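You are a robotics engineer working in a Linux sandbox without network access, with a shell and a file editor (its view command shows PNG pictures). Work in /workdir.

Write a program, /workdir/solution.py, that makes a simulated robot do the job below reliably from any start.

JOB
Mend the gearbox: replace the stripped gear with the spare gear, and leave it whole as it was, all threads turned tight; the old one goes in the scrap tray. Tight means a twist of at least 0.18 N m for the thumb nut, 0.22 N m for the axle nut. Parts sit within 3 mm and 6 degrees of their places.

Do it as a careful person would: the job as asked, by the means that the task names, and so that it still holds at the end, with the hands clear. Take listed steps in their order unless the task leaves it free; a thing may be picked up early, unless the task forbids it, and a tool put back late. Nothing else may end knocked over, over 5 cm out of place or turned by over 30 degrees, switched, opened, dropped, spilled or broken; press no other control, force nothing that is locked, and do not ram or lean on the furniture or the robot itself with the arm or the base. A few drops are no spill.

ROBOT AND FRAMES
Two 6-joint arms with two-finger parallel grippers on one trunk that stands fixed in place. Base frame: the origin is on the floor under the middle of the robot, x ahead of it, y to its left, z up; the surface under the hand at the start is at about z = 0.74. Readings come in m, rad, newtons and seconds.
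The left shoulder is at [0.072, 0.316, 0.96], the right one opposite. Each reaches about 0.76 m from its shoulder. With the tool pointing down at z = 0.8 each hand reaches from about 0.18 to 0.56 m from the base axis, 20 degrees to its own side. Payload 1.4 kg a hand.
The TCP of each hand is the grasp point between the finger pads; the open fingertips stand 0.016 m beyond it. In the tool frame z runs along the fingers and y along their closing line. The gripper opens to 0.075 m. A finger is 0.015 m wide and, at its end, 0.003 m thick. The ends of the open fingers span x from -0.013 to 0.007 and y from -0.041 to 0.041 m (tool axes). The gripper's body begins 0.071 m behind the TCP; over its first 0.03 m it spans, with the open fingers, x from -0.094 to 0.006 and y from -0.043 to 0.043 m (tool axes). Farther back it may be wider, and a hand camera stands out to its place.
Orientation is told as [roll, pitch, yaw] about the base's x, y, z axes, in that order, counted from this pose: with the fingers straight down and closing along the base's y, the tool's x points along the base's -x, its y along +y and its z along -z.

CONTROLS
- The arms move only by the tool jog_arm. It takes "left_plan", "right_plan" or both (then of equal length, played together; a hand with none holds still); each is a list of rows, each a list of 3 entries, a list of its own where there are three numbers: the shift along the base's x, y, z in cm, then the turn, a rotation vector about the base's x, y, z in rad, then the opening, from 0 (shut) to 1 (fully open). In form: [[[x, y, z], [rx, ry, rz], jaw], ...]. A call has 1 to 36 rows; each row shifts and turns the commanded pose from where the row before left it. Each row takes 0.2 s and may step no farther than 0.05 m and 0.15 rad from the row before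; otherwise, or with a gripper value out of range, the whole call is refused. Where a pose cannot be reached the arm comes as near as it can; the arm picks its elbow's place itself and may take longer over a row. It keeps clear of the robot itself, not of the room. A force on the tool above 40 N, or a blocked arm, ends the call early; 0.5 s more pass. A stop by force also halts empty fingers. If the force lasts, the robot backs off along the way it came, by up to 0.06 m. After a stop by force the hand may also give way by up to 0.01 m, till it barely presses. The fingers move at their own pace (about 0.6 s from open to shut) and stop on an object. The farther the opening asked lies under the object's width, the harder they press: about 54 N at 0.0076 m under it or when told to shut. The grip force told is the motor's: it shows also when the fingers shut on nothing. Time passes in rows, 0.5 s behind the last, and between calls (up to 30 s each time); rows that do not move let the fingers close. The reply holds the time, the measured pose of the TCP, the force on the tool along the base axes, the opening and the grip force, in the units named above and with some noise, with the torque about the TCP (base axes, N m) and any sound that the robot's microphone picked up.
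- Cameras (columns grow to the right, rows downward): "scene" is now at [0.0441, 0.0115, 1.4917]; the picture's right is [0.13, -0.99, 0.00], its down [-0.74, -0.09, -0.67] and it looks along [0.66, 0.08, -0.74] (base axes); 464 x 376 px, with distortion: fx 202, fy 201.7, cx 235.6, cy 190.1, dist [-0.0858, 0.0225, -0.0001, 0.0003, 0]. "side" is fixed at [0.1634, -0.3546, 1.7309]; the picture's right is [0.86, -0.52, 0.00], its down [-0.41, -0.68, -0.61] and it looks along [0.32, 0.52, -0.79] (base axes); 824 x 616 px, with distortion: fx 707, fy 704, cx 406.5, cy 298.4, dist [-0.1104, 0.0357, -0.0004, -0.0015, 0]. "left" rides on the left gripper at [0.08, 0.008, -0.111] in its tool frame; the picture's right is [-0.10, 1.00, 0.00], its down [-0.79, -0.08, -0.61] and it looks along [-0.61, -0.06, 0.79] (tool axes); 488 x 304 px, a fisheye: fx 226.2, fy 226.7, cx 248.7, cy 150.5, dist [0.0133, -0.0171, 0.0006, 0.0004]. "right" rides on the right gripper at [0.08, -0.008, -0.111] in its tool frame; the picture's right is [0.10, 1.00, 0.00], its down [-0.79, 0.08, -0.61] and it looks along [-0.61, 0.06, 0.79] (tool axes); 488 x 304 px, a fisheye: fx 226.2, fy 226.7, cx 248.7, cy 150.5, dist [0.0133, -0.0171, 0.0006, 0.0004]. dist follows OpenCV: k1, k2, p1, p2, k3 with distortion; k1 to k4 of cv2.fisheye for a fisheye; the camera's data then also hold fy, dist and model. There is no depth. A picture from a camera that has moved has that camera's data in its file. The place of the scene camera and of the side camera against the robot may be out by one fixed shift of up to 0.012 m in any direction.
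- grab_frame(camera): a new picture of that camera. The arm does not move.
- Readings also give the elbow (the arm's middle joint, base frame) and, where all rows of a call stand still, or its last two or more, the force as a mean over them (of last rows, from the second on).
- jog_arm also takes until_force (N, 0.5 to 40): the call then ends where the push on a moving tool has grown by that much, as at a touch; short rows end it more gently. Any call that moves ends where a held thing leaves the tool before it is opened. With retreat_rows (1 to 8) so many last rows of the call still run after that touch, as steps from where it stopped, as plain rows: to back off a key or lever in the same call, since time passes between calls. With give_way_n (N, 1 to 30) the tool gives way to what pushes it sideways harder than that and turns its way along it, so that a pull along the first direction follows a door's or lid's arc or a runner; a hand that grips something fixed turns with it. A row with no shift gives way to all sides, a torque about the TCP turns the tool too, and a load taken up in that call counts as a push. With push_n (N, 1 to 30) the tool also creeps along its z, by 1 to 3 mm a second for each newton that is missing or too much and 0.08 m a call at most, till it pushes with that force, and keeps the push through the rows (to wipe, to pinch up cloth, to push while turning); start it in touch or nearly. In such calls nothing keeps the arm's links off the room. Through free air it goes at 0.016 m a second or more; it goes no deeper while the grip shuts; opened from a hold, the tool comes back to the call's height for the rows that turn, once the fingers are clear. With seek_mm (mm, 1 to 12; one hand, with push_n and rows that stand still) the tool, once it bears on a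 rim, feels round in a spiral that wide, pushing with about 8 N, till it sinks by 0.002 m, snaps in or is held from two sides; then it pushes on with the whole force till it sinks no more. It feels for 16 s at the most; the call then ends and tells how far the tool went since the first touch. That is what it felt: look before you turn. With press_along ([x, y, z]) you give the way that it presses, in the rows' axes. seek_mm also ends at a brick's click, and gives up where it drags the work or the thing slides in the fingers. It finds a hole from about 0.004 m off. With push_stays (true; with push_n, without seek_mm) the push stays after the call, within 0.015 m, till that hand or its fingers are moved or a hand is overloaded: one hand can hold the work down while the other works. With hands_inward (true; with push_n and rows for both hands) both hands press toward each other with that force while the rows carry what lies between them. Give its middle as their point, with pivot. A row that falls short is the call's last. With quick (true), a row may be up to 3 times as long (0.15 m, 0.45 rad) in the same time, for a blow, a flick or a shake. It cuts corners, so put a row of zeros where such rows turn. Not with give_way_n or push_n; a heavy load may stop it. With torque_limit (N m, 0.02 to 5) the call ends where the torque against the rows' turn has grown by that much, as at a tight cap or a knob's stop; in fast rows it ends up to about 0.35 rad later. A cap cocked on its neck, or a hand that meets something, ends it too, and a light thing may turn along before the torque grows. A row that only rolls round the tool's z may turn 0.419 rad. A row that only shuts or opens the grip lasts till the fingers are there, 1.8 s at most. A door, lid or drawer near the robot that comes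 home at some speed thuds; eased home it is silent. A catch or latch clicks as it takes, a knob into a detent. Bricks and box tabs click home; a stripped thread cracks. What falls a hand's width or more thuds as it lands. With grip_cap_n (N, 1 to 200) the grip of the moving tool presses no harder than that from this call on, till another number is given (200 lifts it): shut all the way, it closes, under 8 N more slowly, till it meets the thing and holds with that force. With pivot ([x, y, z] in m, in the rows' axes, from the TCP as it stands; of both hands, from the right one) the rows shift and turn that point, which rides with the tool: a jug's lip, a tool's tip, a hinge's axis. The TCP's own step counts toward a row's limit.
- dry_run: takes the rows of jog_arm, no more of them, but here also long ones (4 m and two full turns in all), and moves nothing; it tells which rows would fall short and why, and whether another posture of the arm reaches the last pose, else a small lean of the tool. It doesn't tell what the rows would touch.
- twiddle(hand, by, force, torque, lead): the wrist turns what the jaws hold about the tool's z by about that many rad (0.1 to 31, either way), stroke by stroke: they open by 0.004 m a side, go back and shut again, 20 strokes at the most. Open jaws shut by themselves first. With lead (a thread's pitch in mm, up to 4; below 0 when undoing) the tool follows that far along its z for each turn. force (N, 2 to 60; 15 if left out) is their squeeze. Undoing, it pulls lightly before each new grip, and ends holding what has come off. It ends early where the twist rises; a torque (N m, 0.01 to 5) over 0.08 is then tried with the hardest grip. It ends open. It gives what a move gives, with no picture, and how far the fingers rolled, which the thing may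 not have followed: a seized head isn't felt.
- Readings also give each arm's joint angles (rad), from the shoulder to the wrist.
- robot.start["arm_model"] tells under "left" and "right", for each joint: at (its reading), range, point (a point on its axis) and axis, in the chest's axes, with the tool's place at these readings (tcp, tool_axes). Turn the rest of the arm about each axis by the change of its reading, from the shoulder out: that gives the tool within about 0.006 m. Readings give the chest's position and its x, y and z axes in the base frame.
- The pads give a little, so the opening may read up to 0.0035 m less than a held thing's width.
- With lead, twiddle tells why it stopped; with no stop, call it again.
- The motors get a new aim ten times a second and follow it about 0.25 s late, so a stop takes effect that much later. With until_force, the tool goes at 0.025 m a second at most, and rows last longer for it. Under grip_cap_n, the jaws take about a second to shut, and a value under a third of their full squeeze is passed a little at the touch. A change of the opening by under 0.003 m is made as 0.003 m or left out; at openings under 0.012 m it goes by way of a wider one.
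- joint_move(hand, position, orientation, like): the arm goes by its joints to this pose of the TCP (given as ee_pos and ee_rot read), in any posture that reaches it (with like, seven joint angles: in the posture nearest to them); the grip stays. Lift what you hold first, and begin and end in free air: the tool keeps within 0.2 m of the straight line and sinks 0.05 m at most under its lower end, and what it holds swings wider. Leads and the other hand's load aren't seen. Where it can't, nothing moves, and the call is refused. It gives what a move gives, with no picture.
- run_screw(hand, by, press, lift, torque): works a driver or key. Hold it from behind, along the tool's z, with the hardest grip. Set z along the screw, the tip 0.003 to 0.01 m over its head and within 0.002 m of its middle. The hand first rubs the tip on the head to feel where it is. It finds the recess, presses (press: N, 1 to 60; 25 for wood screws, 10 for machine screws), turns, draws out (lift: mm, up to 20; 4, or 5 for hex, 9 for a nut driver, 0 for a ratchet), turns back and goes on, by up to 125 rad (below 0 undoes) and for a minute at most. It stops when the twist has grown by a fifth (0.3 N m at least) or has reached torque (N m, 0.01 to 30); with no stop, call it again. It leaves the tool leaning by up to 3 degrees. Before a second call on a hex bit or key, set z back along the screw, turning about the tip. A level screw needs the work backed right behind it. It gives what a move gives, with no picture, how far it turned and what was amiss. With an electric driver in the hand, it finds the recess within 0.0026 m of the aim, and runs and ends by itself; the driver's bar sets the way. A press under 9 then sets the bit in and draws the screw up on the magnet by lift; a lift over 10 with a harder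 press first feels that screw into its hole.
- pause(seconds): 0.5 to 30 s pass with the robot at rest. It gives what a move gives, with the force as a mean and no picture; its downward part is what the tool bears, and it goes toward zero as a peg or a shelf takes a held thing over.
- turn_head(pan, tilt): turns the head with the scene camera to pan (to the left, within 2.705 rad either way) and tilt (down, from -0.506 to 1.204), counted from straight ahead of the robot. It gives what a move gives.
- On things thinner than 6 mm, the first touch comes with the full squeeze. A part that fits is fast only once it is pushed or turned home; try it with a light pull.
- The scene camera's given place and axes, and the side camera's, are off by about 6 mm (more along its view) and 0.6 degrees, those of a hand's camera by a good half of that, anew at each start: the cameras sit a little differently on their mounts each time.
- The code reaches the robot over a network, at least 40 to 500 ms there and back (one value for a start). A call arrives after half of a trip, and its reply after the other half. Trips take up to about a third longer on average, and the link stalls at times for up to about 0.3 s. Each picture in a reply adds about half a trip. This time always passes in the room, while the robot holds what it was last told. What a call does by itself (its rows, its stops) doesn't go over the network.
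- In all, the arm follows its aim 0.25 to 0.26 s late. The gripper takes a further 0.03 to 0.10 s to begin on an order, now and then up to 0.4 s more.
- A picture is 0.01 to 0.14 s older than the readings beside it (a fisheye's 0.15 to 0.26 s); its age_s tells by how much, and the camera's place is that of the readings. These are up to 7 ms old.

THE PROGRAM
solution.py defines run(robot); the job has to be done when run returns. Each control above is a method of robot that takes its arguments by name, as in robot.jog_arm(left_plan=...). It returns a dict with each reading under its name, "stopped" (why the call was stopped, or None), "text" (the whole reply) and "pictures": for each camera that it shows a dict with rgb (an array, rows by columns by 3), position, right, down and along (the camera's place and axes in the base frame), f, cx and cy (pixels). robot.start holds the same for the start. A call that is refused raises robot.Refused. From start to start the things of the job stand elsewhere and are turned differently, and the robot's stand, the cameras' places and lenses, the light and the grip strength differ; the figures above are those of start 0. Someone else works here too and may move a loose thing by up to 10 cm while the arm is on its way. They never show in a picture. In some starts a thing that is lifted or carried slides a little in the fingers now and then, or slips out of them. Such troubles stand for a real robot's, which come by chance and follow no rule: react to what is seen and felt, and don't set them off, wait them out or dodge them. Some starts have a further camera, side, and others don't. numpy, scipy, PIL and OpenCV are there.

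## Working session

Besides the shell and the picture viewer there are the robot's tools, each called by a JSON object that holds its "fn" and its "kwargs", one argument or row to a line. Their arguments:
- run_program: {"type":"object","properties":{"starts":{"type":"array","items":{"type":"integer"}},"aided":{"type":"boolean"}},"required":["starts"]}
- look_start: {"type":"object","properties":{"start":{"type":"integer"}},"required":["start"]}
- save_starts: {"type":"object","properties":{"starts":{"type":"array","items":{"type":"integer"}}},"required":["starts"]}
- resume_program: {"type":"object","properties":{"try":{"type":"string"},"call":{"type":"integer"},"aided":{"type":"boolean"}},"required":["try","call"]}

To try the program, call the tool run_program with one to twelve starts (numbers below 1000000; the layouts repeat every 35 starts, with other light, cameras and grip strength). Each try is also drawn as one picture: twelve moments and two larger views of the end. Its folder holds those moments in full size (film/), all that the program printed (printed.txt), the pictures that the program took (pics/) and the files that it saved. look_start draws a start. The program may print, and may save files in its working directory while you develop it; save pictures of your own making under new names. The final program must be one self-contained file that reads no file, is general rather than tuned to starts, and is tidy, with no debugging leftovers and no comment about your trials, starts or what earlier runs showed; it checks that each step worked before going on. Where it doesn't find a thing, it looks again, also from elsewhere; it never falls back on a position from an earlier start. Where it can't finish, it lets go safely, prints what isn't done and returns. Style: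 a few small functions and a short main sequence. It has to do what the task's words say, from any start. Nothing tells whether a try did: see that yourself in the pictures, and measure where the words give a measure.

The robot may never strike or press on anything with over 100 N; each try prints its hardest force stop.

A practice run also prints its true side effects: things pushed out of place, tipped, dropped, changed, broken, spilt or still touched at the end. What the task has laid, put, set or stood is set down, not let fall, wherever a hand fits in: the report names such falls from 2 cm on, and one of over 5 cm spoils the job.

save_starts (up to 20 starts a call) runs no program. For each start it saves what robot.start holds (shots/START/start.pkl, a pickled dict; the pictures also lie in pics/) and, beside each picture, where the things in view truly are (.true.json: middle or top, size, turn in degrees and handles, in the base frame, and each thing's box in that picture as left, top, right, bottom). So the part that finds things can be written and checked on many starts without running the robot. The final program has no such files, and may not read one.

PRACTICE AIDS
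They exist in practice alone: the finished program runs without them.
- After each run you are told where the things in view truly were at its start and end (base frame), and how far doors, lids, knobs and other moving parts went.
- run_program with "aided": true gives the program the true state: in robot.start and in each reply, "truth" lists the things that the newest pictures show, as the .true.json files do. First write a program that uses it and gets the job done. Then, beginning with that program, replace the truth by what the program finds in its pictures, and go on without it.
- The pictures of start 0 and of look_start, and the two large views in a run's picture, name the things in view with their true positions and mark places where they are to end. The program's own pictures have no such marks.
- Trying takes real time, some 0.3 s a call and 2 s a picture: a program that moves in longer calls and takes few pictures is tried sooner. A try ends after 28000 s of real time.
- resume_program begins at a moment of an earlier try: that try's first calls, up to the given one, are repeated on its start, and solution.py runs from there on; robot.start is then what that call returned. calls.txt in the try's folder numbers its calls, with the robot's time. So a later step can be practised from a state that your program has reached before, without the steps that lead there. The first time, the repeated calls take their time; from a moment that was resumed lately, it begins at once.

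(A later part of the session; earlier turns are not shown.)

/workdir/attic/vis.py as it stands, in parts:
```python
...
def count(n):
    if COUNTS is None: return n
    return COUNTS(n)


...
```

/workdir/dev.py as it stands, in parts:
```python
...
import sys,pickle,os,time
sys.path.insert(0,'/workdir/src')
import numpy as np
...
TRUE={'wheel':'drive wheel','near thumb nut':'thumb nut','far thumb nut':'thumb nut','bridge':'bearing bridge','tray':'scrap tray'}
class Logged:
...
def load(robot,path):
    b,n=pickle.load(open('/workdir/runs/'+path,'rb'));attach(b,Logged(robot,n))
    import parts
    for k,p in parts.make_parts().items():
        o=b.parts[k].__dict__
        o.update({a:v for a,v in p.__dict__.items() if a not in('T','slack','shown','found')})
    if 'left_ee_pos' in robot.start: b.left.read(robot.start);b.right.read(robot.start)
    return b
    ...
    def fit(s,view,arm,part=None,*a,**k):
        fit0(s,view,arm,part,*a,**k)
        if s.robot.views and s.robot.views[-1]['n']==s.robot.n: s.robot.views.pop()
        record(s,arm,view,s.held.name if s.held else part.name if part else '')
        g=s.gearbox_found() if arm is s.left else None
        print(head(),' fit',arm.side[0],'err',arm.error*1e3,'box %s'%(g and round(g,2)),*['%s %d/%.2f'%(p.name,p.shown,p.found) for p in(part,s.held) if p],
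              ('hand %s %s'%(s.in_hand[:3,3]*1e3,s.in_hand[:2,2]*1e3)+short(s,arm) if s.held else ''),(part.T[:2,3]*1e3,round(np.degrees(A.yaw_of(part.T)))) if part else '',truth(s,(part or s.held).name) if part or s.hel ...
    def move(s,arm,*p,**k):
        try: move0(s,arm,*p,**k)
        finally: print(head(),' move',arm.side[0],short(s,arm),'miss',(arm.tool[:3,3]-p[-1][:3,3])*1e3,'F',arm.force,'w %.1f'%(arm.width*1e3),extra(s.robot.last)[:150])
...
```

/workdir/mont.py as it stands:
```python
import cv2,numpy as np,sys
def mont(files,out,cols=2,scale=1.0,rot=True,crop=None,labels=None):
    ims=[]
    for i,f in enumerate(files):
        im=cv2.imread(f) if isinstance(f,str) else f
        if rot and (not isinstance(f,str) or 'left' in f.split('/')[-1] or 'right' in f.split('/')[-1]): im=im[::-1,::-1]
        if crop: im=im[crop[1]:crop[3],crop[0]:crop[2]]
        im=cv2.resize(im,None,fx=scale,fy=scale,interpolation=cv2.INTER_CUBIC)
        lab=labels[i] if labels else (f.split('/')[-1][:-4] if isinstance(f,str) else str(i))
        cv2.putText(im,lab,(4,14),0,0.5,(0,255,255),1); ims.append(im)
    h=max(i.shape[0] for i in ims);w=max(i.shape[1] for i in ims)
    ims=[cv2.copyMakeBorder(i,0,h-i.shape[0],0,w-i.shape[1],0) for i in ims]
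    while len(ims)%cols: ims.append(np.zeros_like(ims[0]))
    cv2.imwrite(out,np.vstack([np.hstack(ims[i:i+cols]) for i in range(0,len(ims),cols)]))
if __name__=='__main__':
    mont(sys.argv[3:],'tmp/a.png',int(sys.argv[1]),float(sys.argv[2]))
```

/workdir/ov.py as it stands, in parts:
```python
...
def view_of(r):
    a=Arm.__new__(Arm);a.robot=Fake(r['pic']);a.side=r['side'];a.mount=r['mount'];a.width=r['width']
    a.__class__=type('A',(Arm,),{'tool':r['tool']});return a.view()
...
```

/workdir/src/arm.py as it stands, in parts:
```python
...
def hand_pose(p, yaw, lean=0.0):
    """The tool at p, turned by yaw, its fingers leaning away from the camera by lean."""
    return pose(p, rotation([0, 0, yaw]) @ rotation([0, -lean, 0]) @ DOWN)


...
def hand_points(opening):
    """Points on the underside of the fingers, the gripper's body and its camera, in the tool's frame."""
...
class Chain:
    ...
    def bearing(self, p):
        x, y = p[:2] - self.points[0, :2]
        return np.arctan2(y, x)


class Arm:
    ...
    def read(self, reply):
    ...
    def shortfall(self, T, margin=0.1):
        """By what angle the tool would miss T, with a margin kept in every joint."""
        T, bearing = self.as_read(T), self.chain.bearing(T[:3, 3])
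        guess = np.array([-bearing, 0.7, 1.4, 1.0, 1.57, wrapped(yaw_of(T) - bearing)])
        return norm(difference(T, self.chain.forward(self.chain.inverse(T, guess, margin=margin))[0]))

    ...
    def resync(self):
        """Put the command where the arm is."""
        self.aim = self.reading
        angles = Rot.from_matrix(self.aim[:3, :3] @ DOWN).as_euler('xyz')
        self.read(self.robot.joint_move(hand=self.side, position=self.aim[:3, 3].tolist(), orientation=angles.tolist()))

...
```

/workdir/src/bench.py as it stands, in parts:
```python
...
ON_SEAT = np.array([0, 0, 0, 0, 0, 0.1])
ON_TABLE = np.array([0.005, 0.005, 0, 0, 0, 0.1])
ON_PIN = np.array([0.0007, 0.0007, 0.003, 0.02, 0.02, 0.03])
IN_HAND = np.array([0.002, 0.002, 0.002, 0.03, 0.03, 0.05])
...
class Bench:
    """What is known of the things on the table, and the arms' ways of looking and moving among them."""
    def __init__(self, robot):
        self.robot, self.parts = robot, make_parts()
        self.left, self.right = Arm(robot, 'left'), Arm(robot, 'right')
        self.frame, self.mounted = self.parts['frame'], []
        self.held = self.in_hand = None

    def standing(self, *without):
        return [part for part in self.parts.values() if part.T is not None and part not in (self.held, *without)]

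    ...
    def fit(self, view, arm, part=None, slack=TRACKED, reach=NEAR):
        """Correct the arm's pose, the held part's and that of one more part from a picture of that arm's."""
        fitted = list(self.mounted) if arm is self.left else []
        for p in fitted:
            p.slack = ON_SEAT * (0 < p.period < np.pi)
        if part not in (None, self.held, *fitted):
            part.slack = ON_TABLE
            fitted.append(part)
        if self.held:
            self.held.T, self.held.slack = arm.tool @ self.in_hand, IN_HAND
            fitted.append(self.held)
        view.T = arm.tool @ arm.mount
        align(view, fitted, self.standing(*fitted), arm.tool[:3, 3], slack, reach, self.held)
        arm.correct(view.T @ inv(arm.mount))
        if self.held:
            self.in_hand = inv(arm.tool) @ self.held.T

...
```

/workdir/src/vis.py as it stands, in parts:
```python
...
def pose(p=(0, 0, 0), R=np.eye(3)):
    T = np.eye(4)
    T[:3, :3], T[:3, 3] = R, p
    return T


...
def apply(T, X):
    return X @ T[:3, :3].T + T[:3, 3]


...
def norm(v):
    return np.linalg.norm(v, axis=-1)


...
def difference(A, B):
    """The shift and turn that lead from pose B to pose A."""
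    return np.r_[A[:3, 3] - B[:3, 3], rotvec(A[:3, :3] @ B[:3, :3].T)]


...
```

```bash
cd /workdir; cp solution.py tmp/harness_full.py; cat > solution.py <<'E'
import sys;sys.path.insert(0,'/workdir')
from dev import *
import job
from job import *
def run(robot):
    b=Bench(Logged(robot));a=b.left
    a.resync();b.move(a,hand_pose([.33,.316,.95],0));a.resync()
    def ok(T):
        mid=pose([*T[:2,3]+[.04,0],.9],T[:3,:3]);rows=[];prev=a.aim
        for X in(mid,T):
            d=difference(X,prev);rows.append([(d[:3]*100).tolist(),d[3:].tolist(),.7]);prev=X
        t=b.robot.dry_run(left_plan=rows)['text']
        return t
    print(ok(hand_pose([.26,.316,.77],0,.52)));print(ok(hand_pose([.36,.316,.77],0,.52)))
    for lean in(0,30,45):
      for y in(.05,.316,.5):
        for off in(0,1.2):
          for z in(.76,.82):
            lo,hi=.16,.42;why=''
            for _ in range(5):
                x=(lo+hi)/2;p=np.array([x,y,z]);t=ok(hand_pose(p,a.chain.bearing(p)+off,np.radians(lean)))
                bad='row 2' in t
                if bad: lo=x;why=t[t.index('row 2'):][:70]
                else: hi=x
            p=np.array([hi,y,z]);T=hand_pose(p,a.chain.bearing(p)+off,np.radians(lean));X=apply(T,hand_points(.05));i=X[:,0].argmin()
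            print(lean,y,off,z,'x %.3f'%hi,'r %.3f'%np.hypot(hi-.072,y-.316),'nearest',X[i]*1e3,'rmin %.3f'%norm(X[:,:2]-[.072,.316]).min(),'short %.2f'%a.shortfall(T),why.replace('\n',' '))
E
```

```text
(no output)
```

{"fn": "run_program", "kwargs": {
  "starts": [35],
  "aided": true
}}

```text
start 35: the program ran to its end; ended at 33 s after 185 calls; force stops 0; side effects: none; picture: runs/027_start35/film.png
truly, at the start (base frame, m): spare gear middle [0.614, 0.213, 0.754], turned -5.0 degrees; output gear middle [0.507, 0.35, 0.827], turned -90.0 degrees; drive wheel middle [0.507, 0.35, 0.854], turned -90.0 degrees; bearing bridge middle [0.507, 0.317, 0.809], turned -90.0 degrees; spacer middle [0.507, 0.35, 0.877], turned -90.0 degrees; thumb nut middle [0.507, 0.398, 0.821], turned -90.0 degrees; thumb nut middle [0.507, 0.237, 0.821], turned -90.0 degrees; axle nut middle [0.507, 0.35, 0.891], turned -90.0 degrees; stripped gear middle [0.507, 0.307, 0.786], turned -90.0 degrees; scrap tray top [0.54, -0.203, 0.744], turned -88.0 degrees; scrap tray middle [0.54, -0.203, 0.754], turned -88.0 degrees
truly, at the end (base frame, m): spare gear middle [0.614, 0.213, 0.754], turned -5.0 degrees; output gear middle [0.507, 0.35, 0.827], turned -90.0 degrees; drive wheel middle [0.507, 0.35, 0.854], turned -90.0 degrees; bearing bridge middle [0.507, 0.317, 0.809], turned -90.0 degrees; spacer middle [0.507, 0.35, 0.877], turned -90.0 degrees; thumb nut middle [0.507, 0.398, 0.821], turned -90.0 degrees; thumb nut middle [0.507, 0.237, 0.821], turned -90.0 degrees; axle nut middle [0.507, 0.35, 0.891], turned -90.0 degrees; stripped gear middle [0.507, 0.307, 0.786], turned -90.0 degrees; scrap tray top [0.54, -0.203, 0.744], turned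 -88.0 degrees; scrap tray middle [0.54, -0.203, 0.754], turned -88.0 degrees
.161 nearest [174.9 192.4 857.6] rmin 0.107 short 0.00 row 2 (row 2: the arm would meet the robot's body; short by 0.004 m an
30 0.5 0 0.76 x 0.298 r 0.292 nearest [180.7 430.1 797.6] rmin 0.157 short 0.00 row 2 (row 2: the arm would meet the robot's body; short by 0.003 m an
30 0.5 0 0.82 x 0.184 r 0.216 nearest [ 94.5 397.1 857.6] rmin 0.081 short 0.00 row 2 (row 2: the arm would meet the robot's body; short by 0.006 m an
30 0.5 1.2 0.76 x 0.201 r 0.225 nearest [136.9 512.7 868.5] rmin 0.166 short 0.00 row 2 (row 2: the arm would meet the robot's body; short by 0.006 m an
30 0.5 1.2 0.82 x 0.168 r 0.208 nearest [103.3 505.2 928.5] rmin 0.149 short 0.00 
45 0.05 0 0.76 x 0.266 r 0.329 nearest [159.7 144.2 761.4] rmin 0.188 short 0.00 row 2 (row 2: the arm would meet the robot's body; short by 0.02 m and
45 0.05 0 0.82 x 0.266 r 0.329 nearest [159.7 144.2 821.4] rmin 0.188 short 0.00 row 2 (row 2: the arm would meet the robot's body; short by 0.014 m an
45 0.05 1.2 0.76 x 0.314 r 0.360 nearest [177.7  12.6 761.4] rmin 0.299 short 0.00 row 2 (row 2: the arm would meet the robot's body; short by 0.042 m an
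45 0.05 1.2 0.82 x 0.323 r 0.365 nearest [186.4  10.4 821.4] rmin 0.305 short 0.00 row 2 (row 2: the arm would meet the robot's body; short by 0.006 m an
45 0.316 0 0.76 x 0.323 r 0.251 nearest [181.4 329.4 761.4] rmin 0.110 short 0.03 row 2 (row 2: the arm would meet the robot's body; short by 0.037 m an
45 0.316 0 0.82 x 0.331 r 0.259 nearest [189.6 329.7 821.4] rmin 0.118 short 0.00 row 2 (row 2: the arm would meet the robot's body; short by 0.004 m an
45 0.316 1.2 0.76 x 0.241 r 0.169 nearest [179.7 276.1 804.9] rmin 0.115 short 0.00 row 2 (row 2: the arm would meet the robot's body; short by 0.018 m an
45 0.316 1.2 0.82 x 0.241 r 0.169 nearest [179.7 276.1 864.9] rmin 0.115 short 0.00 row 2 (row 2: the arm would meet the robot's body; short by 0.004 m an
45 0.5 0 0.76 x 0.298 r 0.292 nearest [176.8 426.8 761.4] rmin 0.152 short 0.00 row 2 (row 2: the arm would meet the robot's body; short by 0.023 m an
45 0.5 0 0.82 x 0.298 r 0.292 nearest [176.8 426.8 821.4] rmin 0.152 short 0.00 row 2 (row 2: the arm would meet the robot's body; short by 0.016 m an
45 0.5 1.2 0.76 x 0.193 r 0.220 nearest [145.5 486.7 876.7] rmin 0.159 short 0.00 row 2 (row 2: the arm would meet the robot's body; short by 0.029 m an
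45 0.5 1.2 0.82 x 0.193 r 0.220 nearest [145.5 486.7 936.7] rmin 0.159 short 0.00 row 2 (row 2: the arm would meet the robot's body; short by 0.008 m an
```

```bash
cd /workdir; cat runs/027*/printed.txt | cut -c1-260
```

```text
left hand would fall short: row 2 (row 2: the arm would meet the robot's body; short by 0.046 m and 0.0 rad; no clear posture reaches the last pose from here; it does with the tool turned by [0.0, 0.524, 0.0] rad about the base axes)
every row is in reach
0 0.05 0 0.76 x 0.225 r 0.307 nearest [152.7 119.7 860. ] rmin 0.208 short 0.00 row 2 (row 2: the arm would meet the robot's body; short by 0.015 m an
0 0.05 0 0.82 x 0.217 r 0.303 nearest [146.2 121.3 920. ] rmin 0.204 short 0.00 row 2 (row 2: the arm would meet the robot's body; short by 0.01 m and
0 0.05 1.2 0.76 x 0.176 r 0.286 nearest [ 77.   65.7 860. ] rmin 0.238 short 0.00 row 2 (row 2: the arm would meet the robot's body; short by 0.022 m an
0 0.05 1.2 0.82 x 0.176 r 0.286 nearest [ 77.   65.7 920. ] rmin 0.238 short 0.00 row 2 (row 2: the arm would meet the robot's body; short by 0.011 m an
0 0.316 0 0.76 x 0.217 r 0.145 nearest [117.1 327.9 860. ] rmin 0.046 short 0.00 row 2 (row 2: the arm would meet the robot's body; short by 0.074 m an
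0 0.316 0 0.82 x 0.233 r 0.161 nearest [133.5 328.9 920. ] rmin 0.063 short 0.00 row 2 (row 2: the arm would meet the robot's body; short by 0.007 m an
0 0.316 1.2 0.76 x 0.225 r 0.153 nearest [176.8 321.8 812. ] rmin 0.105 short 0.00 row 2 (row 2: the arm would meet the robot's body; short by 0.029 m an
0 0.316 1.2 0.82 x 0.217 r 0.145 nearest [168.6 321.5 872. ] rmin 0.097 short 0.00 row 2 (row 2: the arm would meet the robot's body; short by 0.013 m an
0 0.5 0 0.76 x 0.168 r 0.208 nearest [102.2 424.2 860. ] rmin 0.110 short 0.00 
0 0.5 0 0.82 x 0.168 r 0.208 nearest [102.2 424.2 920. ] rmin 0.110 short 0.00 
0 0.5 1.2 0.76 x 0.168 r 0.208 nearest [ 72.2 541.8 831. ] rmin 0.161 short 0.00 
0 0.5 1.2 0.82 x 0.168 r 0.208 nearest [ 72.2 541.8 891. ] rmin 0.161 short 0.00 
30 0.05 0 0.76 x 0.257 r 0.324 nearest [156.7 142.2 797.6] rmin 0.189 short 0.00 row 2 (row 2: the arm would meet the robot's body; short by 0.019 m an
30 0.05 0 0.82 x 0.233 r 0.311 nearest [138.3 148.4 857.6] rmin 0.176 short 0.00 row 2 (row 2: the arm would meet the robot's body; short by 0.006 m an
30 0.05 1.2 0.76 x 0.314 r 0.360 nearest [182.4  14.7 797.6] rmin 0.302 short 0.00 row 2 (row 2: the arm would meet the robot's body; short by 0.009 m an
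30 0.05 1.2 0.82 x 0.201 r 0.295 nearest [ 64.   52.8 857.6] rmin 0.238 short 0.00 row 2 (row 2: the arm would meet the robot's body; short by 0.008 m an
30 0.316 0 0.76 x 0.314 r 0.242 nearest [178.4 329.5 797.6] rmin 0.107 short 0.00 row 2 (row 2: the arm would meet the robot's body; short by 0.021 m an
30 0.316 0 0.82 x 0.168 r 0.096 nearest [ 31.5 318.  857.6] rmin 0.005 short 0.15 
30 0.316 1.2 0.76 x 0.241 r 0.169 nearest [182.5 192.6 797.6] rmin 0.115 short 0.00 row 2 (row 2: the arm would meet the robot's body; short by 0.005 m an
30 0.316 1.2 0.82 x 0.233 r 0.161 nearest [174.9 192.4 857.6] rmin 0.107 short 0.00 row 2 (row 2: the arm would meet the robot's body; short by 0.004 m an
30 0.5 0 0.76 x 0.298 r 0.292 nearest [180.7 430.1 797.6] rmin 0.157 short 0.00 row 2 (row 2: the arm would meet the robot's body; short by 0.003 m an
30 0.5 0 0.82 x 0.184 r 0.216 nearest [ 94.5 397.1 857.6] rmin 0.081 short 0.00 row 2 (row 2: the arm would meet the robot's body; short by 0.006 m an
30 0.5 1.2 0.76 x 0.201 r 0.225 nearest [136.9 512.7 868.5] rmin 0.166 short 0.00 row 2 (row 2: the arm would meet the robot's body; short by 0.006 m an
30 0.5 1.2 0.82 x 0.168 r 0.208 nearest [103.3 505.2 928.5] rmin 0.149 short 0.00 
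45 0.05 0 0.76 x 0.266 r 0.329 nearest [159.7 144.2 761.4] rmin 0.188 short 0.00 row 2 (row 2: the arm would meet the robot's body; short by 0.02 m and
45 0.05 0 0.82 x 0.266 r 0.329 nearest [159.7 144.2 821.4] rmin 0.188 short 0.00 row 2 (row 2: the arm would meet the robot's body; short by 0.014 m an
45 0.05 1.2 0.76 x 0.314 r 0.360 nearest [177.7  12.6 761.4] rmin 0.299 short 0.00 row 2 (row 2: the arm would meet the robot's body; short by 0.042 m an
45 0.05 1.2 0.82 x 0.323 r 0.365 nearest [186.4  10.4 821.4] rmin 0.305 short 0.00 row 2 (row 2: the arm would meet the robot's body; short by 0.006 m an
45 0.316 0 0.76 x 0.323 r 0.251 nearest [181.4 329.4 761.4] rmin 0.110 short 0.03 row 2 (row 2: the arm would meet the robot's body; short by 0.037 m an
45 0.316 0 0.82 x 0.331 r 0.259 nearest [189.6 329.7 821.4] rmin 0.118 short 0.00 row 2 (row 2: the arm would meet the robot's body; short by 0.004 m an
45 0.316 1.2 0.76 x 0.241 r 0.169 nearest [179.7 276.1 804.9] rmin 0.115 short 0.00 row 2 (row 2: the arm would meet the robot's body; short by 0.018 m an
45 0.316 1.2 0.82 x 0.241 r 0.169 nearest [179.7 276.1 864.9] rmin 0.115 short 0.00 row 2 (row 2: the arm would meet the robot's body; short by 0.004 m an
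45 0.5 0 0.76 x 0.298 r 0.292 nearest [176.8 426.8 761.4] rmin 0.152 short 0.00 row 2 (row 2: the arm would meet the robot's body; short by 0.023 m an
45 0.5 0 0.82 x 0.298 r 0.292 nearest [176.8 426.8 821.4] rmin 0.152 short 0.00 row 2 (row 2: the arm would meet the robot's body; short by 0.016 m an
45 0.5 1.2 0.76 x 0.193 r 0.220 nearest [145.5 486.7 876.7] rmin 0.159 short 0.00 row 2 (row 2: the arm would meet the robot's body; short by 0.029 m an
45 0.5 1.2 0.82 x 0.193 r 0.220 nearest [145.5 486.7 936.7] rmin 0.159 short 0.00 row 2 (row 2: the arm would meet the robot's body; short by 0.008 m an
```

```bash
cd /workdir; cat > tmp/replay.py <<'E'
"""replay.py run [mode]: refit recorded views; compare held parts with the truth"""
import sys,pickle,glob,time;sys.path.insert(0,'/workdir');sys.path.insert(0,'/workdir/src')
from ov import *
from dev import TRUE
np.set_printoptions(precision=1,suppress=True,linewidth=200)
log,views=pickle.load(open(glob.glob(f'/workdir/runs/{sys.argv[1]}*/log.pkl')[0],'rb'))
H={'wheel':18.25,'bridge':5,'output gear':38.6,'spare gear':14.4,'stripped gear':14.4,'spacer':4.5,'axle nut':9.4,'near thumb nut':7.5,'far thumb nut':7.5}
def terr(r,name,T):
    c=apply(T,np.array([0,0,H[name]/1e3]));t=[np.array(t['centre']) for t in r['truth'] or [] if t['name']==TRUE.get(name,name) and 'centre' in t]
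    return min([(c-x)*1e3 for x in t],key=norm) if t else None
last=None
for r in views:
    if r['held'] and r['side']=='left':
        e=terr(r,r['held'],r['poses'][r['held']])
        if e is not None and (r['held']!=last or norm(e[:2])>2): print(r['n'],r['held'],e,(r['poses'][r['held']]-r['poses']['frame'])[:3,3]*1e3)
    last=r['held']
E
for s in 41 60 35 39; do echo == $s; python3 tmp/replay.py 026_start$s; done; python3 tmp/replay.py 026_start36 | grep -v wheel; python3 ov.py 026_start36 2 2 498,500,509,440
```

```text
== 41
95 axle nut [ 0.  -0.6  0.1] [-92.9  90.6  18.7]
108 spacer [-1.1 -0.3  0.4] [-19.1 124.8  20.9]
123 wheel [-0.4  0.3  1. ] [-124.8 -185.4   18.7]
187 near thumb nut [-0.3 -0.5  0.5] [-98.4  11.6  21. ]
308 far thumb nut [-1.3 -0.7  1.1] [-79.2 147.4  21.6]
323 bridge [ 0.5 -2.   1.9] [-172.5   92.    22.9]
336 output gear [-0.6 -0.6  0.4] [-18.9 203.5  18.8]
349 stripped gear [-0.4 -0.5  0.6] [-117.5  210.2   20.2]
362 stripped gear [ 0.6 -2.1  3.6] [  19.4 -302.7   50.2]
363 stripped gear [ 1.  -3.7  0.9] [  20.1 -304.2   47.5]
383 spare gear [ 0.3 -0.5 -0.2] [ -3.7 -45.2  87.4]
405 output gear [-2.2 -5.4  1.3] [  0.1   0.8 163.7]
407 output gear [-2.  -1.2  1. ] [ -2.2   3.4 154.4]
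432 bridge [ 3.1 -1.8 -1. ] [ -4.9 -34.8 163. ]
434 bridge [ 3.4 -0.2 -0.9] [ -2.5 -32.1 154.1]
443 bridge [ 0.2 -4.6 -5.9] [ -2.5 -35.5  90.1]
460 far thumb nut [ 0.6 -0.8  0.3] [ 0.7 51.3 97.8]
619 near thumb nut [-0.1 -1.1  1.9] [   1.  -110.9   96.4]
716 wheel [ 0.8 -2.3  0.9] [  2.6   2.1 163.6]
742 spacer [ 1.   0.7 -0.4] [  7.1   5.7 166.1]
762 axle nut [ 0.2  0.8 -0.6] [ -0.5   3.9 165. ]
== 60
96 axle nut [ 0.3 -2.3  0.6] [-113.7  -68.8   27.2]
111 spacer [-0.4 -2.3  2.2] [-96.4  62.3  21.7]
126 wheel [-1.8 -0.9  0.6] [ -9.7 159.3  20.3]
184 near thumb nut [-0.3 -2.4  0.9] [ -18.2 -188.8   25.4]
307 far thumb nut [-0.3 -3.2  0.9] [-96.3  11.5  22.4]
322 bridge [ 0.5 -1.4  1.5] [-128.4 -160.6   21.5]
338 output gear [1.2 0.3 0.6] [-174.8   -9.4   24. ]
351 stripped gear [-4.   8.7  4.6] [-149.6  108.9   27.2]
== 35
183 axle nut [-0.4 -2.2  1.5] [-130.3   -7.7   23.1]
197 spacer [-0.9 -0.4  1.9] [-87.   88.9  22.4]
== 39
185 axle nut [-0.2  2.1  3. ] [-125.6   26.8   25.6]
198 spacer [-0.9  1.4  2.5] [-87.3  88.1  20. ]
97 axle nut [-0.6 -1.1  0.9] [-120.    51.2   20.5]
112 spacer [-0.7 -1.3  1.2] [-113.7  -53.9   20.7]
203 near thumb nut [ 0.1 -1.  -0.9] [ -17.9 -188.6   20.6]
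330 far thumb nut [ 0.1 -0.6  1.1] [-115.9  107.9   22.6]
344 bridge [-3.3 -0.4  0.9] [-138.3 -169.    19.9]
358 output gear [-0.6 -1.1  1.1] [-156.   168.6   22.5]
373 stripped gear [ 1.9  0.  -0.8] [   4.7 -269.7   19.8]
409 spare gear [ 0.5 -0.9 -0.3] [  0.5 -47.3  86.3]
440 output gear [-1.1 -0.2  0.5] [ -0.3   2.5 165.9]
449 output gear [-3.  -1.   1.7] [  0.3   0.  136.1]
453 output gear [-2.7 -0.2  1. ] [ -1.    1.2 133.4]
461 output gear [-1.4 -1.4  1.5] [-1.6 -1.1 98.9]
498 bridge [ 1.1  4.  -1.3] [ -5.2 -32.5 160.7]
500 bridge [ 0.8  4.1 -1.2] [ -1.4 -33.5 152.8]
509 bridge [-0.7  2.3 -3.1] [ -1.8 -32.8  88.9]
526 far thumb nut [ 0.6 -1.4  1. ] [-3.6 47.1 98.5]
672 near thumb nut [-0.9 -0.4  1.4] [  -0.9 -116.    99.9]
885 near thumb nut [-1.  -0.6  1.7] [  -2.2 -114.2  102.2]
1082 near thumb nut [-0.8 -0.4  1.6] [  -7.1 -113.    92.1]
1363 spacer [ 0.4 -0.8  1.3] [ -3.7  -0.3 165.8]
1371 spacer [ 0.6 -2.1  2.4] [  0.6  -0.7 136.9]
1387 axle nut [ 0.3 -0.1 -0.4] [ -4.7   2.3 165.2]
```

View /workdir/tmp/a.png

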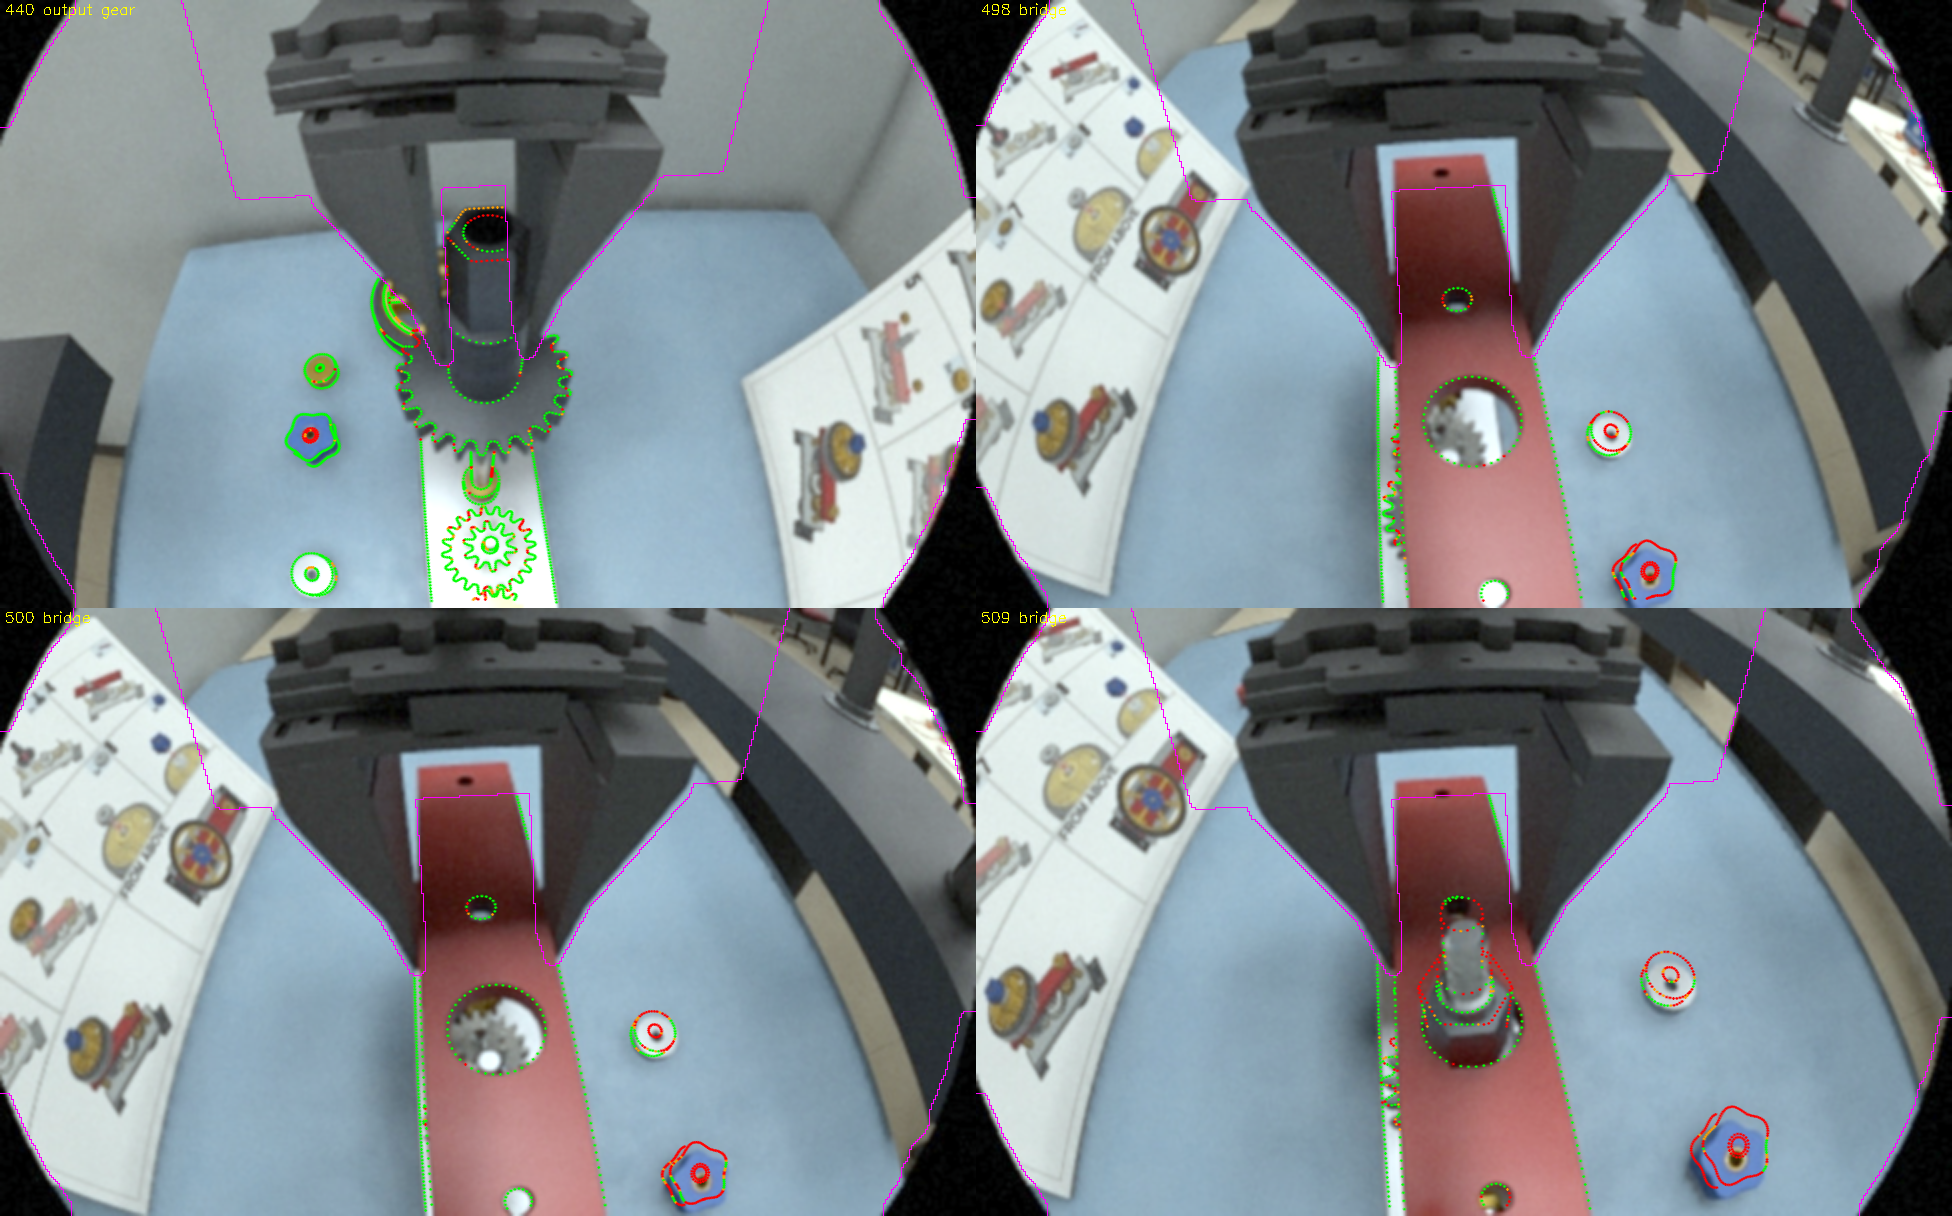

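```bash
cd /workdir; python3 - <<'E'
p='src/bench.py';s=open(p).read()
def rep(a,b):
    global s
    assert s.count(a)==1,a
    s=s.replace(a,b)
rep('''        """Correct the arm's pose, the held part's and that of one more part from a picture of that arm's."""
        fitted = list(self.mounted) if arm is self.left else []
        for p in fitted:
            p.slack = ON_SEAT * (0 < p.period < np.pi)
        if part not in (None, self.held, *fitted):
''','''        """Correct the arm's pose, the held part's and that of one more part from a picture of that arm's."""
        fitted = self.mounted + [p for p in self.parked if p is not part] if arm is self.left else []
        for p in fitted:
            p.slack = ON_SEAT * (0 < p.period < np.pi) if p in self.mounted else PARKED
        if part not in (None, self.held, *fitted):
''')
rep("ON_PIN = ","PARKED = np.array([0.0007, 0.0007, 0, 0, 0, 0.05])\nON_PIN = ")
rep("self.frame, self.mounted = self.parts['frame'], []","self.frame, self.mounted, self.parked = self.parts['frame'], [], []")
open(p,'w').write(s)
E
cat > tmp/replay2.py <<'E'
"""replay2.py run: refit recorded views with parked parts as landmarks"""
import sys,pickle,glob,time;sys.path.insert(0,'/workdir');sys.path.insert(0,'/workdir/src')
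from ov import *
from dev import TRUE
np.set_printoptions(precision=1,suppress=True,linewidth=200)
d=glob.glob(f'/workdir/runs/{sys.argv[1]}*')[0];log,views=pickle.load(open(d+'/log.pkl','rb'));s=int(d.split('start')[1])
H={'wheel':18.25,'bridge':5,'output gear':38.6,'spare gear':14.4,'stripped gear':14.4,'spacer':4.5,'axle nut':9.4,'near thumb nut':7.5,'far thumb nut':7.5}
def terr(r,name,T):
    c=apply(T,np.array([0,0,H[name]/1e3]));t=[np.array(t['centre']) for t in r['truth'] or [] if t['name']==TRUE.get(name,name) and 'centre' in t]
    return min([(c-x)*1e3 for x in t],key=norm) if t else None
class Rb: start=pickle.load(open(f'/workdir/shots/{s%35}/start.pkl','rb'))
b=Bench(Rb);a=b.left;old={};last=None;cnt=0;t0=time.time();k=0
for r in views:
    if r['side']!='left': continue
    if not r['held']:
        cnt+=1
        if cnt>4: continue
    else:
        cnt=cnt+1 if last==r['held'] else 0
        if cnt>4: continue
        if last!=r['held']: cnt=0
    if last!=r['held']: cnt=0
    last=r['held']
    for n,T in r['poses'].items():
        p=b.parts[n]
        if T is None or old.get(n) is None or not np.allclose(T,old[n]) or abs(T[2,3]-.74)>.001: p.T=T
        old[n]=T
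    b.mounted=[b.parts[n] for n in r['mounted']];b.held=r['held'] and b.parts[r['held']]
    b.parked=[p for p in b.standing() if abs(p.T[2,3]-.74)<.001 and p.name not in('frame','tray','spare gear')]
    a.reading,a.error,a.mount,a.width=r['tool'],np.zeros(6),r['mount'],r['width']
    if b.held: b.in_hand=inv(r['tool'])@b.held.T
    v=view_of(r);b.fit(v,a);k+=1
    if b.held: print(r['n'],r['held'],terr(r,r['held'],r['poses'][r['held']]),'->',terr(r,r['held'],b.held.T),'z %.0f'%((b.held.T[2,3]-.74)*1e3),*['%s %d/%.2f %s'%(p.name[:6],p.shown,p.found,terr(r,p.name,p.T)) for p in b.parked if p.shown>5][:4])
print((time.time()-t0)/k)
E
python3 tmp/replay2.py 026_start36 | cut -c1-220; python3 tmp/replay2.py 026_start41 | cut -c1-220
```

```text
97 axle nut [-0.6 -1.1  0.9] -> [-0.7 -0.7  0.6] z 20
112 spacer [-0.7 -1.3  1.2] -> [-0.6 -1.4  0.8] z 20 axle n 30/0.85 [-0.2 -1.5  0.4]
142 wheel [-1.  -0.   1.2] -> [-0.8 -0.1  1.1] z 17 spacer 20/0.84 [ 0.6 -0.2  0.5] axle n 57/0.58 [-0.7 -1.4  0.4]
203 near thumb nut [ 0.1 -1.  -0.9] -> [-0.2 -0.9 -0.5] z 21
330 far thumb nut [ 0.1 -0.6  1.1] -> [ 0.4 -0.2  0.2] z 22 wheel 28/0.67 [-0.8 -1.4  0.3] spacer 57/0.80 [0.9 0.3 0.5] axle n 117/0.74 [ 0.3 -0.7  0.4]
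344 bridge [-3.3 -0.4  0.9] -> [ 0.7 -0.4  1.6] z 21 near t 17/0.82 [ 0.6 -1.3  0.5] spacer 28/0.80 [1.2 0.2 0.5]
358 output gear [-0.6 -1.1  1.1] -> [1.1 0.  0.9] z 22 bridge 112/0.80 [-2.2 -1.1 -0. ] near t 20/0.47 [ 0.  -1.5  0.5] far th 24/0.73 [ 0.3 -0.5  0.5] wheel 41/0.71 [-0.5 -1.   0.3]
373 stripped gear [ 1.9  0.  -0.8] -> [ 2.  -0.1 -1. ] z 20 bridge 26/0.58 [-0.3 -1.1 -0. ] near t 58/0.86 [ 0.3 -1.   0.5]
409 spare gear [ 0.5 -0.9 -0.3] -> [ 0.6 -0.9 -0.7] z 86 bridge 206/0.89 [ 0.  -1.3 -0. ] near t 27/0.73 [ 0.7 -0.6  0.5] spacer 53/0.84 [ 0.5 -0.4  0.5]
411 spare gear [ 0.7 -1.  -1.2] -> [ 0.6 -1.  -1.1] z 75 bridge 207/0.89 [ 0.1 -1.3 -0. ] near t 24/0.74 [ 0.9 -0.5  0.5] spacer 54/0.83 [ 0.4 -0.5  0.5]
440 output gear [-1.1 -0.2  0.5] -> [-1.6  0.1  0.8] z 166 far th 28/0.83 [ 0.5 -1.3  0.5] wheel 45/0.78 [-0.6 -1.2  0.2] spacer 44/0.83 [ 0.7 -0.3  0.5] axle n 47/0.74 [ 0.1 -0.9  0.4]
442 output gear [-1.8  0.7  0.8] -> [-1.5  0.6  0.9] z 155 far th 28/0.83 [ 0.5 -1.4  0.5] wheel 49/0.76 [-0.6 -1.2  0.2] spacer 44/0.82 [ 0.9 -0.4  0.5] axle n 48/0.73 [-0.1 -0.9  0.4]
449 output gear [-3.  -1.   1.7] -> [-2.5 -1.5  2.3] z 137 far th 29/0.84 [ 0.6 -1.5  0.5] wheel 43/0.80 [-0.5 -1.   0.2] spacer 46/0.84 [ 0.9 -0.7  0.5] axle n 49/0.73 [-0.1 -1.1  0.4]
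453 output gear [-2.7 -0.2  1. ] -> [-1.9 -0.1  1.2] z 134 far th 29/0.84 [ 0.5 -1.6  0.5] wheel 27/0.76 [-0.5 -1.1  0.2] spacer 45/0.83 [ 1.  -0.5  0.5] axle n 49/0.73 [-0.  -1.   0.4]
461 output gear [-1.4 -1.4  1.5] -> [-0.4 -1.7  1.7] z 99 far th 31/0.85 [ 0.6 -1.7  0.5] wheel 41/0.66 [-0.3 -0.9  0.2] spacer 50/0.84 [ 0.8 -1.   0.5] axle n 53/0.74 [ 0.  -1.3  0.4]
498 bridge [ 1.1  4.  -1.3] -> [0.8 0.6 0. ] z 162 spacer 39/0.83 [ 0.7 -0.8  0.5] axle n 41/0.72 [ 0.1 -1.4  0.4]
500 bridge [ 0.8  4.1 -1.2] -> [ 1.2 -0.1 -1.5] z 152 spacer 40/0.80 [ 0.5 -0.6  0.5] axle n 46/0.74 [ 0.2 -1.3  0.4]
509 bridge [-0.7  2.3 -3.1] -> [-0.1  2.4  0.4] z 92 spacer 45/0.85 [ 0.4 -0.3  0.5] axle n 65/0.74 [ 1.2 -0.7  0.4]
526 far thumb nut [ 0.6 -1.4  1. ] -> [ 0.7 -1.5  1.2] z 99 wheel 142/0.76 [-0.  -1.3  0.2] spacer 48/0.85 [ 0.5 -0.3  0.5] axle n 52/0.69 [ 0.2 -0.6  0.4]
528 far thumb nut [ 0.2 -1.   1.9] -> [ 0.7 -1.6  2. ] z 85 wheel 105/0.72 [ 0.1 -1.4  0.2] spacer 49/0.85 [ 0.5 -0.6  0.5] axle n 54/0.75 [ 0.4 -0.9  0.4]
672 near thumb nut [-0.9 -0.4  1.4] -> [-0.8 -0.6  1.9] z 100 spacer 39/0.81 [ 1.  -1.   0.5] axle n 5/0.72 [ 0.5 -1.5  0.4]
674 near thumb nut [-0.4 -1.4  2.8] -> [-0.3 -1.5  3.1] z 88 spacer 40/0.81 [ 1.3 -1.1  0.5]
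680 near thumb nut [-0.9 -0.5  2.4] -> [-0.8 -0.5  2.6] z 90 spacer 40/0.83 [ 1.3 -1.1  0.5]
885 near thumb nut [-1.  -0.6  1.7] -> [-1.  -0.7  2.1] z 103 spacer 39/0.83 [ 1.5 -1.4  0.5]
887 near thumb nut [-0.1 -1.2  2.5] -> [-0.1 -1.3  2.5] z 87 spacer 41/0.81 [ 1.4 -1.3  0.5]
891 near thumb nut [-1.  -0.7  2.8] -> [-1.  -0.5  2.6] z 86 spacer 41/0.83 [ 1.5 -1.3  0.5]
895 near thumb nut [-0.4 -0.6  2.2] -> [-0.4 -0.4  2. ] z 83 spacer 41/0.81 [ 1.4 -1.3  0.5]
1082 near thumb nut [-0.8 -0.4  1.6] -> [-0.8 -0.6  2.1] z 93 spacer 40/0.83 [ 1.2 -1.5  0.5]
1084 near thumb nut [-0.4 -0.6  1.5] -> [-0.4 -0.7  1.6] z 87 spacer 41/0.83 [ 1.4 -1.4  0.5]
1209 wheel [-0.4 -5.3 -0.1] -> [-0.3 -2.5  0.3] z 165 spacer 43/0.82 [ 1.  -1.7  0.5] axle n 27/0.68 [ 0.2 -2.   0.4]
1211 wheel [-1.1 -6.5 -0.6] -> [-0.6 -3.4 -0.1] z 152 spacer 44/0.83 [ 0.8 -1.9  0.5] axle n 32/0.67 [ 0.1 -2.1  0.4]
1218 wheel [-0.4 -6.6 -1.2] -> [ 0.1 -3.3 -0.3] z 132 spacer 46/0.83 [ 0.8 -2.4  0.5] axle n 37/0.70 [ 0.2 -2.8  0.4]
1222 wheel [-0.4 -6.  -1.5] -> [-0.1 -0.4 -1. ] z 133 spacer 45/0.83 [ 0.7 -2.1  0.5] axle n 36/0.68 [ 0.2 -2.8  0.4]
1228 wheel [-0.5 -6.6 -1.4] -> [-0.3 -0.9 -0.1] z 130 spacer 46/0.83 [ 0.6 -2.1  0.5] axle n 36/0.68 [ 0.3 -2.9  0.4]
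1363 spacer [ 0.4 -0.8  1.3] -> [ 0.4 -0.9  1.9] z 166 axle n 48/0.73 [-0.  -1.8  0.4]
1365 spacer [ 0.  -1.8  3.8] -> [-0.1 -1.9  4.2] z 158 axle n 48/0.75 [-0.3 -1.3  0.4]
1371 spacer [ 0.6 -2.1  2.4] -> [ 0.7 -1.9  2.1] z 137 axle n 50/0.67 [-0.2 -1.   0.4]
1387 axle nut [ 0.3 -0.1 -0.4] -> [ 0.3 -0.2 -0.3] z 165
1389 axle nut [-0.   0.1  0.2] -> [-0.   0.1  0.3] z 155
0.1481494059165319
95 axle nut [ 0.  -0.6  0.1] -> [ 0.4 -0.5 -0.1] z 18
108 spacer [-1.1 -0.3  0.4] -> [-0.9 -0.4  0.3] z 21 axle n 48/0.53 [ 0.4 -0.4  0.4]
123 wheel [-0.4  0.3  1. ] -> [-0.7  0.6  1. ] z 19
187 near thumb nut [-0.3 -0.5  0.5] -> [-0.1 -0.2  0.2] z 21 axle n 15/0.40 [0.  0.2 0.4]
308 far thumb nut [-1.3 -0.7  1.1] -> [-1.1 -0.7  0.8] z 21 near t 54/0.83 [-0.2 -0.7  0.5] axle n 116/0.69 [ 0.1 -0.4  0.4]
323 bridge [ 0.5 -2.   1.9] -> [ 0.  -1.5  2.4] z 23 near t 35/0.63 [ 0.3 -0.6  0.5] far th 47/0.72 [-0.9 -0.7  0.5] spacer 47/0.84 [-0.8 -0.5  0.5] axle n 97/0.55 [ 0.6 -0.1  0.4]
336 output gear [-0.6 -0.6  0.4] -> [-0.6 -0.7  0.3] z 19 bridge 27/0.65 [-0.4 -1.5  0. ] near t 39/0.79 [-0.4 -0.   0.5] far th 58/0.54 [-0.8 -0.8  0.5] wheel 6/0.19 [1.  0.9 0.2]
349 stripped gear [-0.4 -0.5  0.6] -> [-0.1 -1.1 -1.3] z 18 output 26/0.62 [-1.1  0.9 -0.4] bridge 218/0.86 [-0.3 -1.   0. ] near t 36/0.77 [-0.4  0.1  0.5] far th 42/0.73 [-1.3 -0.8  0.5]
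362 stripped gear [ 0.6 -2.1  3.6] -> [ 0.6 -2.1  3.6] z 50
363 stripped gear [ 1.  -3.7  0.9] -> [ 0.8 -3.5  1. ] z 48
383 spare gear [ 0.3 -0.5 -0.2] -> [ 0.3 -0.5 -0.3] z 87 wheel 308/0.72 [ 0.6 -0.2  0.2]
385 spare gear [ 0.5 -0.9 -0.8] -> [ 0.5 -0.9 -0.8] z 76 wheel 304/0.70 [0.6 0.1 0.2]
405 output gear [-2.2 -5.4  1.3] -> [-1.6  0.9  0.2] z 163 bridge 161/0.78 [ 0.4 -1.1  0. ] near t 33/0.79 [0.  0.1 0.5] far th 27/0.82 [-0.6 -0.8  0.5] axle n 42/0.75 [0.2 0.2 0.4]
407 output gear [-2.  -1.2  1. ] -> [-1.4  1.2  0. ] z 153 bridge 158/0.80 [ 0.1 -1.   0. ] near t 34/0.75 [0.1 0.1 0.5] far th 27/0.82 [-0.7 -0.6  0.5] axle n 41/0.75 [0.1 0.4 0.4]
432 bridge [ 3.1 -1.8 -1. ] -> [ 2.4 -1.5 -1. ] z 163 near t 36/0.61 [ 0.3 -0.6  0.5] wheel 105/0.73 [0.8 0.1 0.2]
434 bridge [ 3.4 -0.2 -0.9] -> [ 2.6 -0.9 -1.6] z 153 near t 37/0.76 [ 0.2 -0.6  0.5] wheel 98/0.73 [0.9 0.1 0.2]
443 bridge [ 0.2 -4.6 -5.9] -> [-0.  -1.6 -1.2] z 95 near t 45/0.74 [ 0.8 -0.9  0.5] wheel 62/0.82 [0.8 0.6 0.2]
460 far thumb nut [ 0.6 -0.8  0.3] -> [ 0.5 -0.8  0.8] z 98 near t 42/0.72 [ 0.4 -0.9  0.5] axle n 55/0.73 [ 0.8 -0.7  0.4]
462 far thumb nut [-0.2 -0.6  0.2] -> [-0.2 -0.5  0.3] z 86 near t 43/0.78 [ 0.5 -0.8  0.5] spacer 10/0.58 [-0.2 -0.7  0.5] axle n 54/0.65 [ 0.8 -0.7  0.4]
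468 far thumb nut [ 0.7 -1.2  0.6] -> [ 0.8 -1.4  1.2] z 87 near t 43/0.79 [ 0.4 -0.9  0.5] spacer 11/0.61 [ 0.  -1.2  0.5] axle n 52/0.68 [ 0.8 -0.7  0.4]
474 far thumb nut [ 0.1 -0.9 -0.7] -> [ 0.5 -0.8 -0.2] z 87 near t 43/0.80 [ 0.9 -0.6  0.5] wheel 19/0.82 [1.  0.2 0.2] spacer 5/0.29 [ 0.1 -1.4  0.5] axle n 47/0.72 [ 1.2 -0.7  0.4]
480 far thumb nut [-0.1 -0.9  0.8] -> [-0.1 -0.9  0.8] z 86 near t 44/0.81 [ 0.7 -0.9  0.5] spacer 15/0.59 [ 0.3 -1.4  0.5] axle n 55/0.73 [ 1.1 -0.9  0.4]
619 near thumb nut [-0.1 -1.1  1.9] -> [-0.1 -1.2  1.7] z 96 wheel 329/0.79 [ 0.2 -0.4  0.2]
621 near thumb nut [ 0.1 -1.6  2.8] -> [-0.1 -1.5  2.2] z 87 wheel 342/0.79 [ 0.2 -0.5  0.2]
627 near thumb nut [ 0.7 -0.9  2.2] -> [ 0.4 -0.7  1.5] z 88 wheel 356/0.79 [ 0.2 -0.5  0.3]
633 near thumb nut [ 0.2 -1.5  1.4] -> [-0.1 -1.4  0.8] z 87 wheel 363/0.80 [ 0.2 -0.5  0.3]
639 near thumb nut [ 0.7 -1.4  2.3] -> [ 0.4 -1.3  1.9] z 86 wheel 329/0.80 [ 0.2 -0.6  0.3]
716 wheel [ 0.8 -2.3  0.9] -> [ 0.9 -3.   1. ] z 164 axle n 6/0.03 [ 1.1 -0.9  0.4]
718 wheel [0.9 0.1 0.1] -> [ 1.   1.  -0.4] z 151
725 wheel [ 0.8 -0.4  0.9] -> [0.8 0.2 0.5] z 126 axle n 10/0.71 [ 0.8 -0.9  0.4]
742 spacer [ 1.   0.7 -0.4] -> [0.9 0.6 0. ] z 167 axle n 39/0.73 [ 0.3 -0.8  0.4]
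744 spacer [ 1.  -0.3  0.5] -> [ 0.9 -0.3  0.6] z 156 axle n 36/0.70 [ 0.3 -0.4  0.4]
762 axle nut [ 0.2  0.8 -0.6] -> [ 0.2  0.9 -0.5] z 165
764 axle nut [ 0.4  0.6 -0.4] -> [ 0.4  0.5 -0.3] z 153
0.14226220078664284
```

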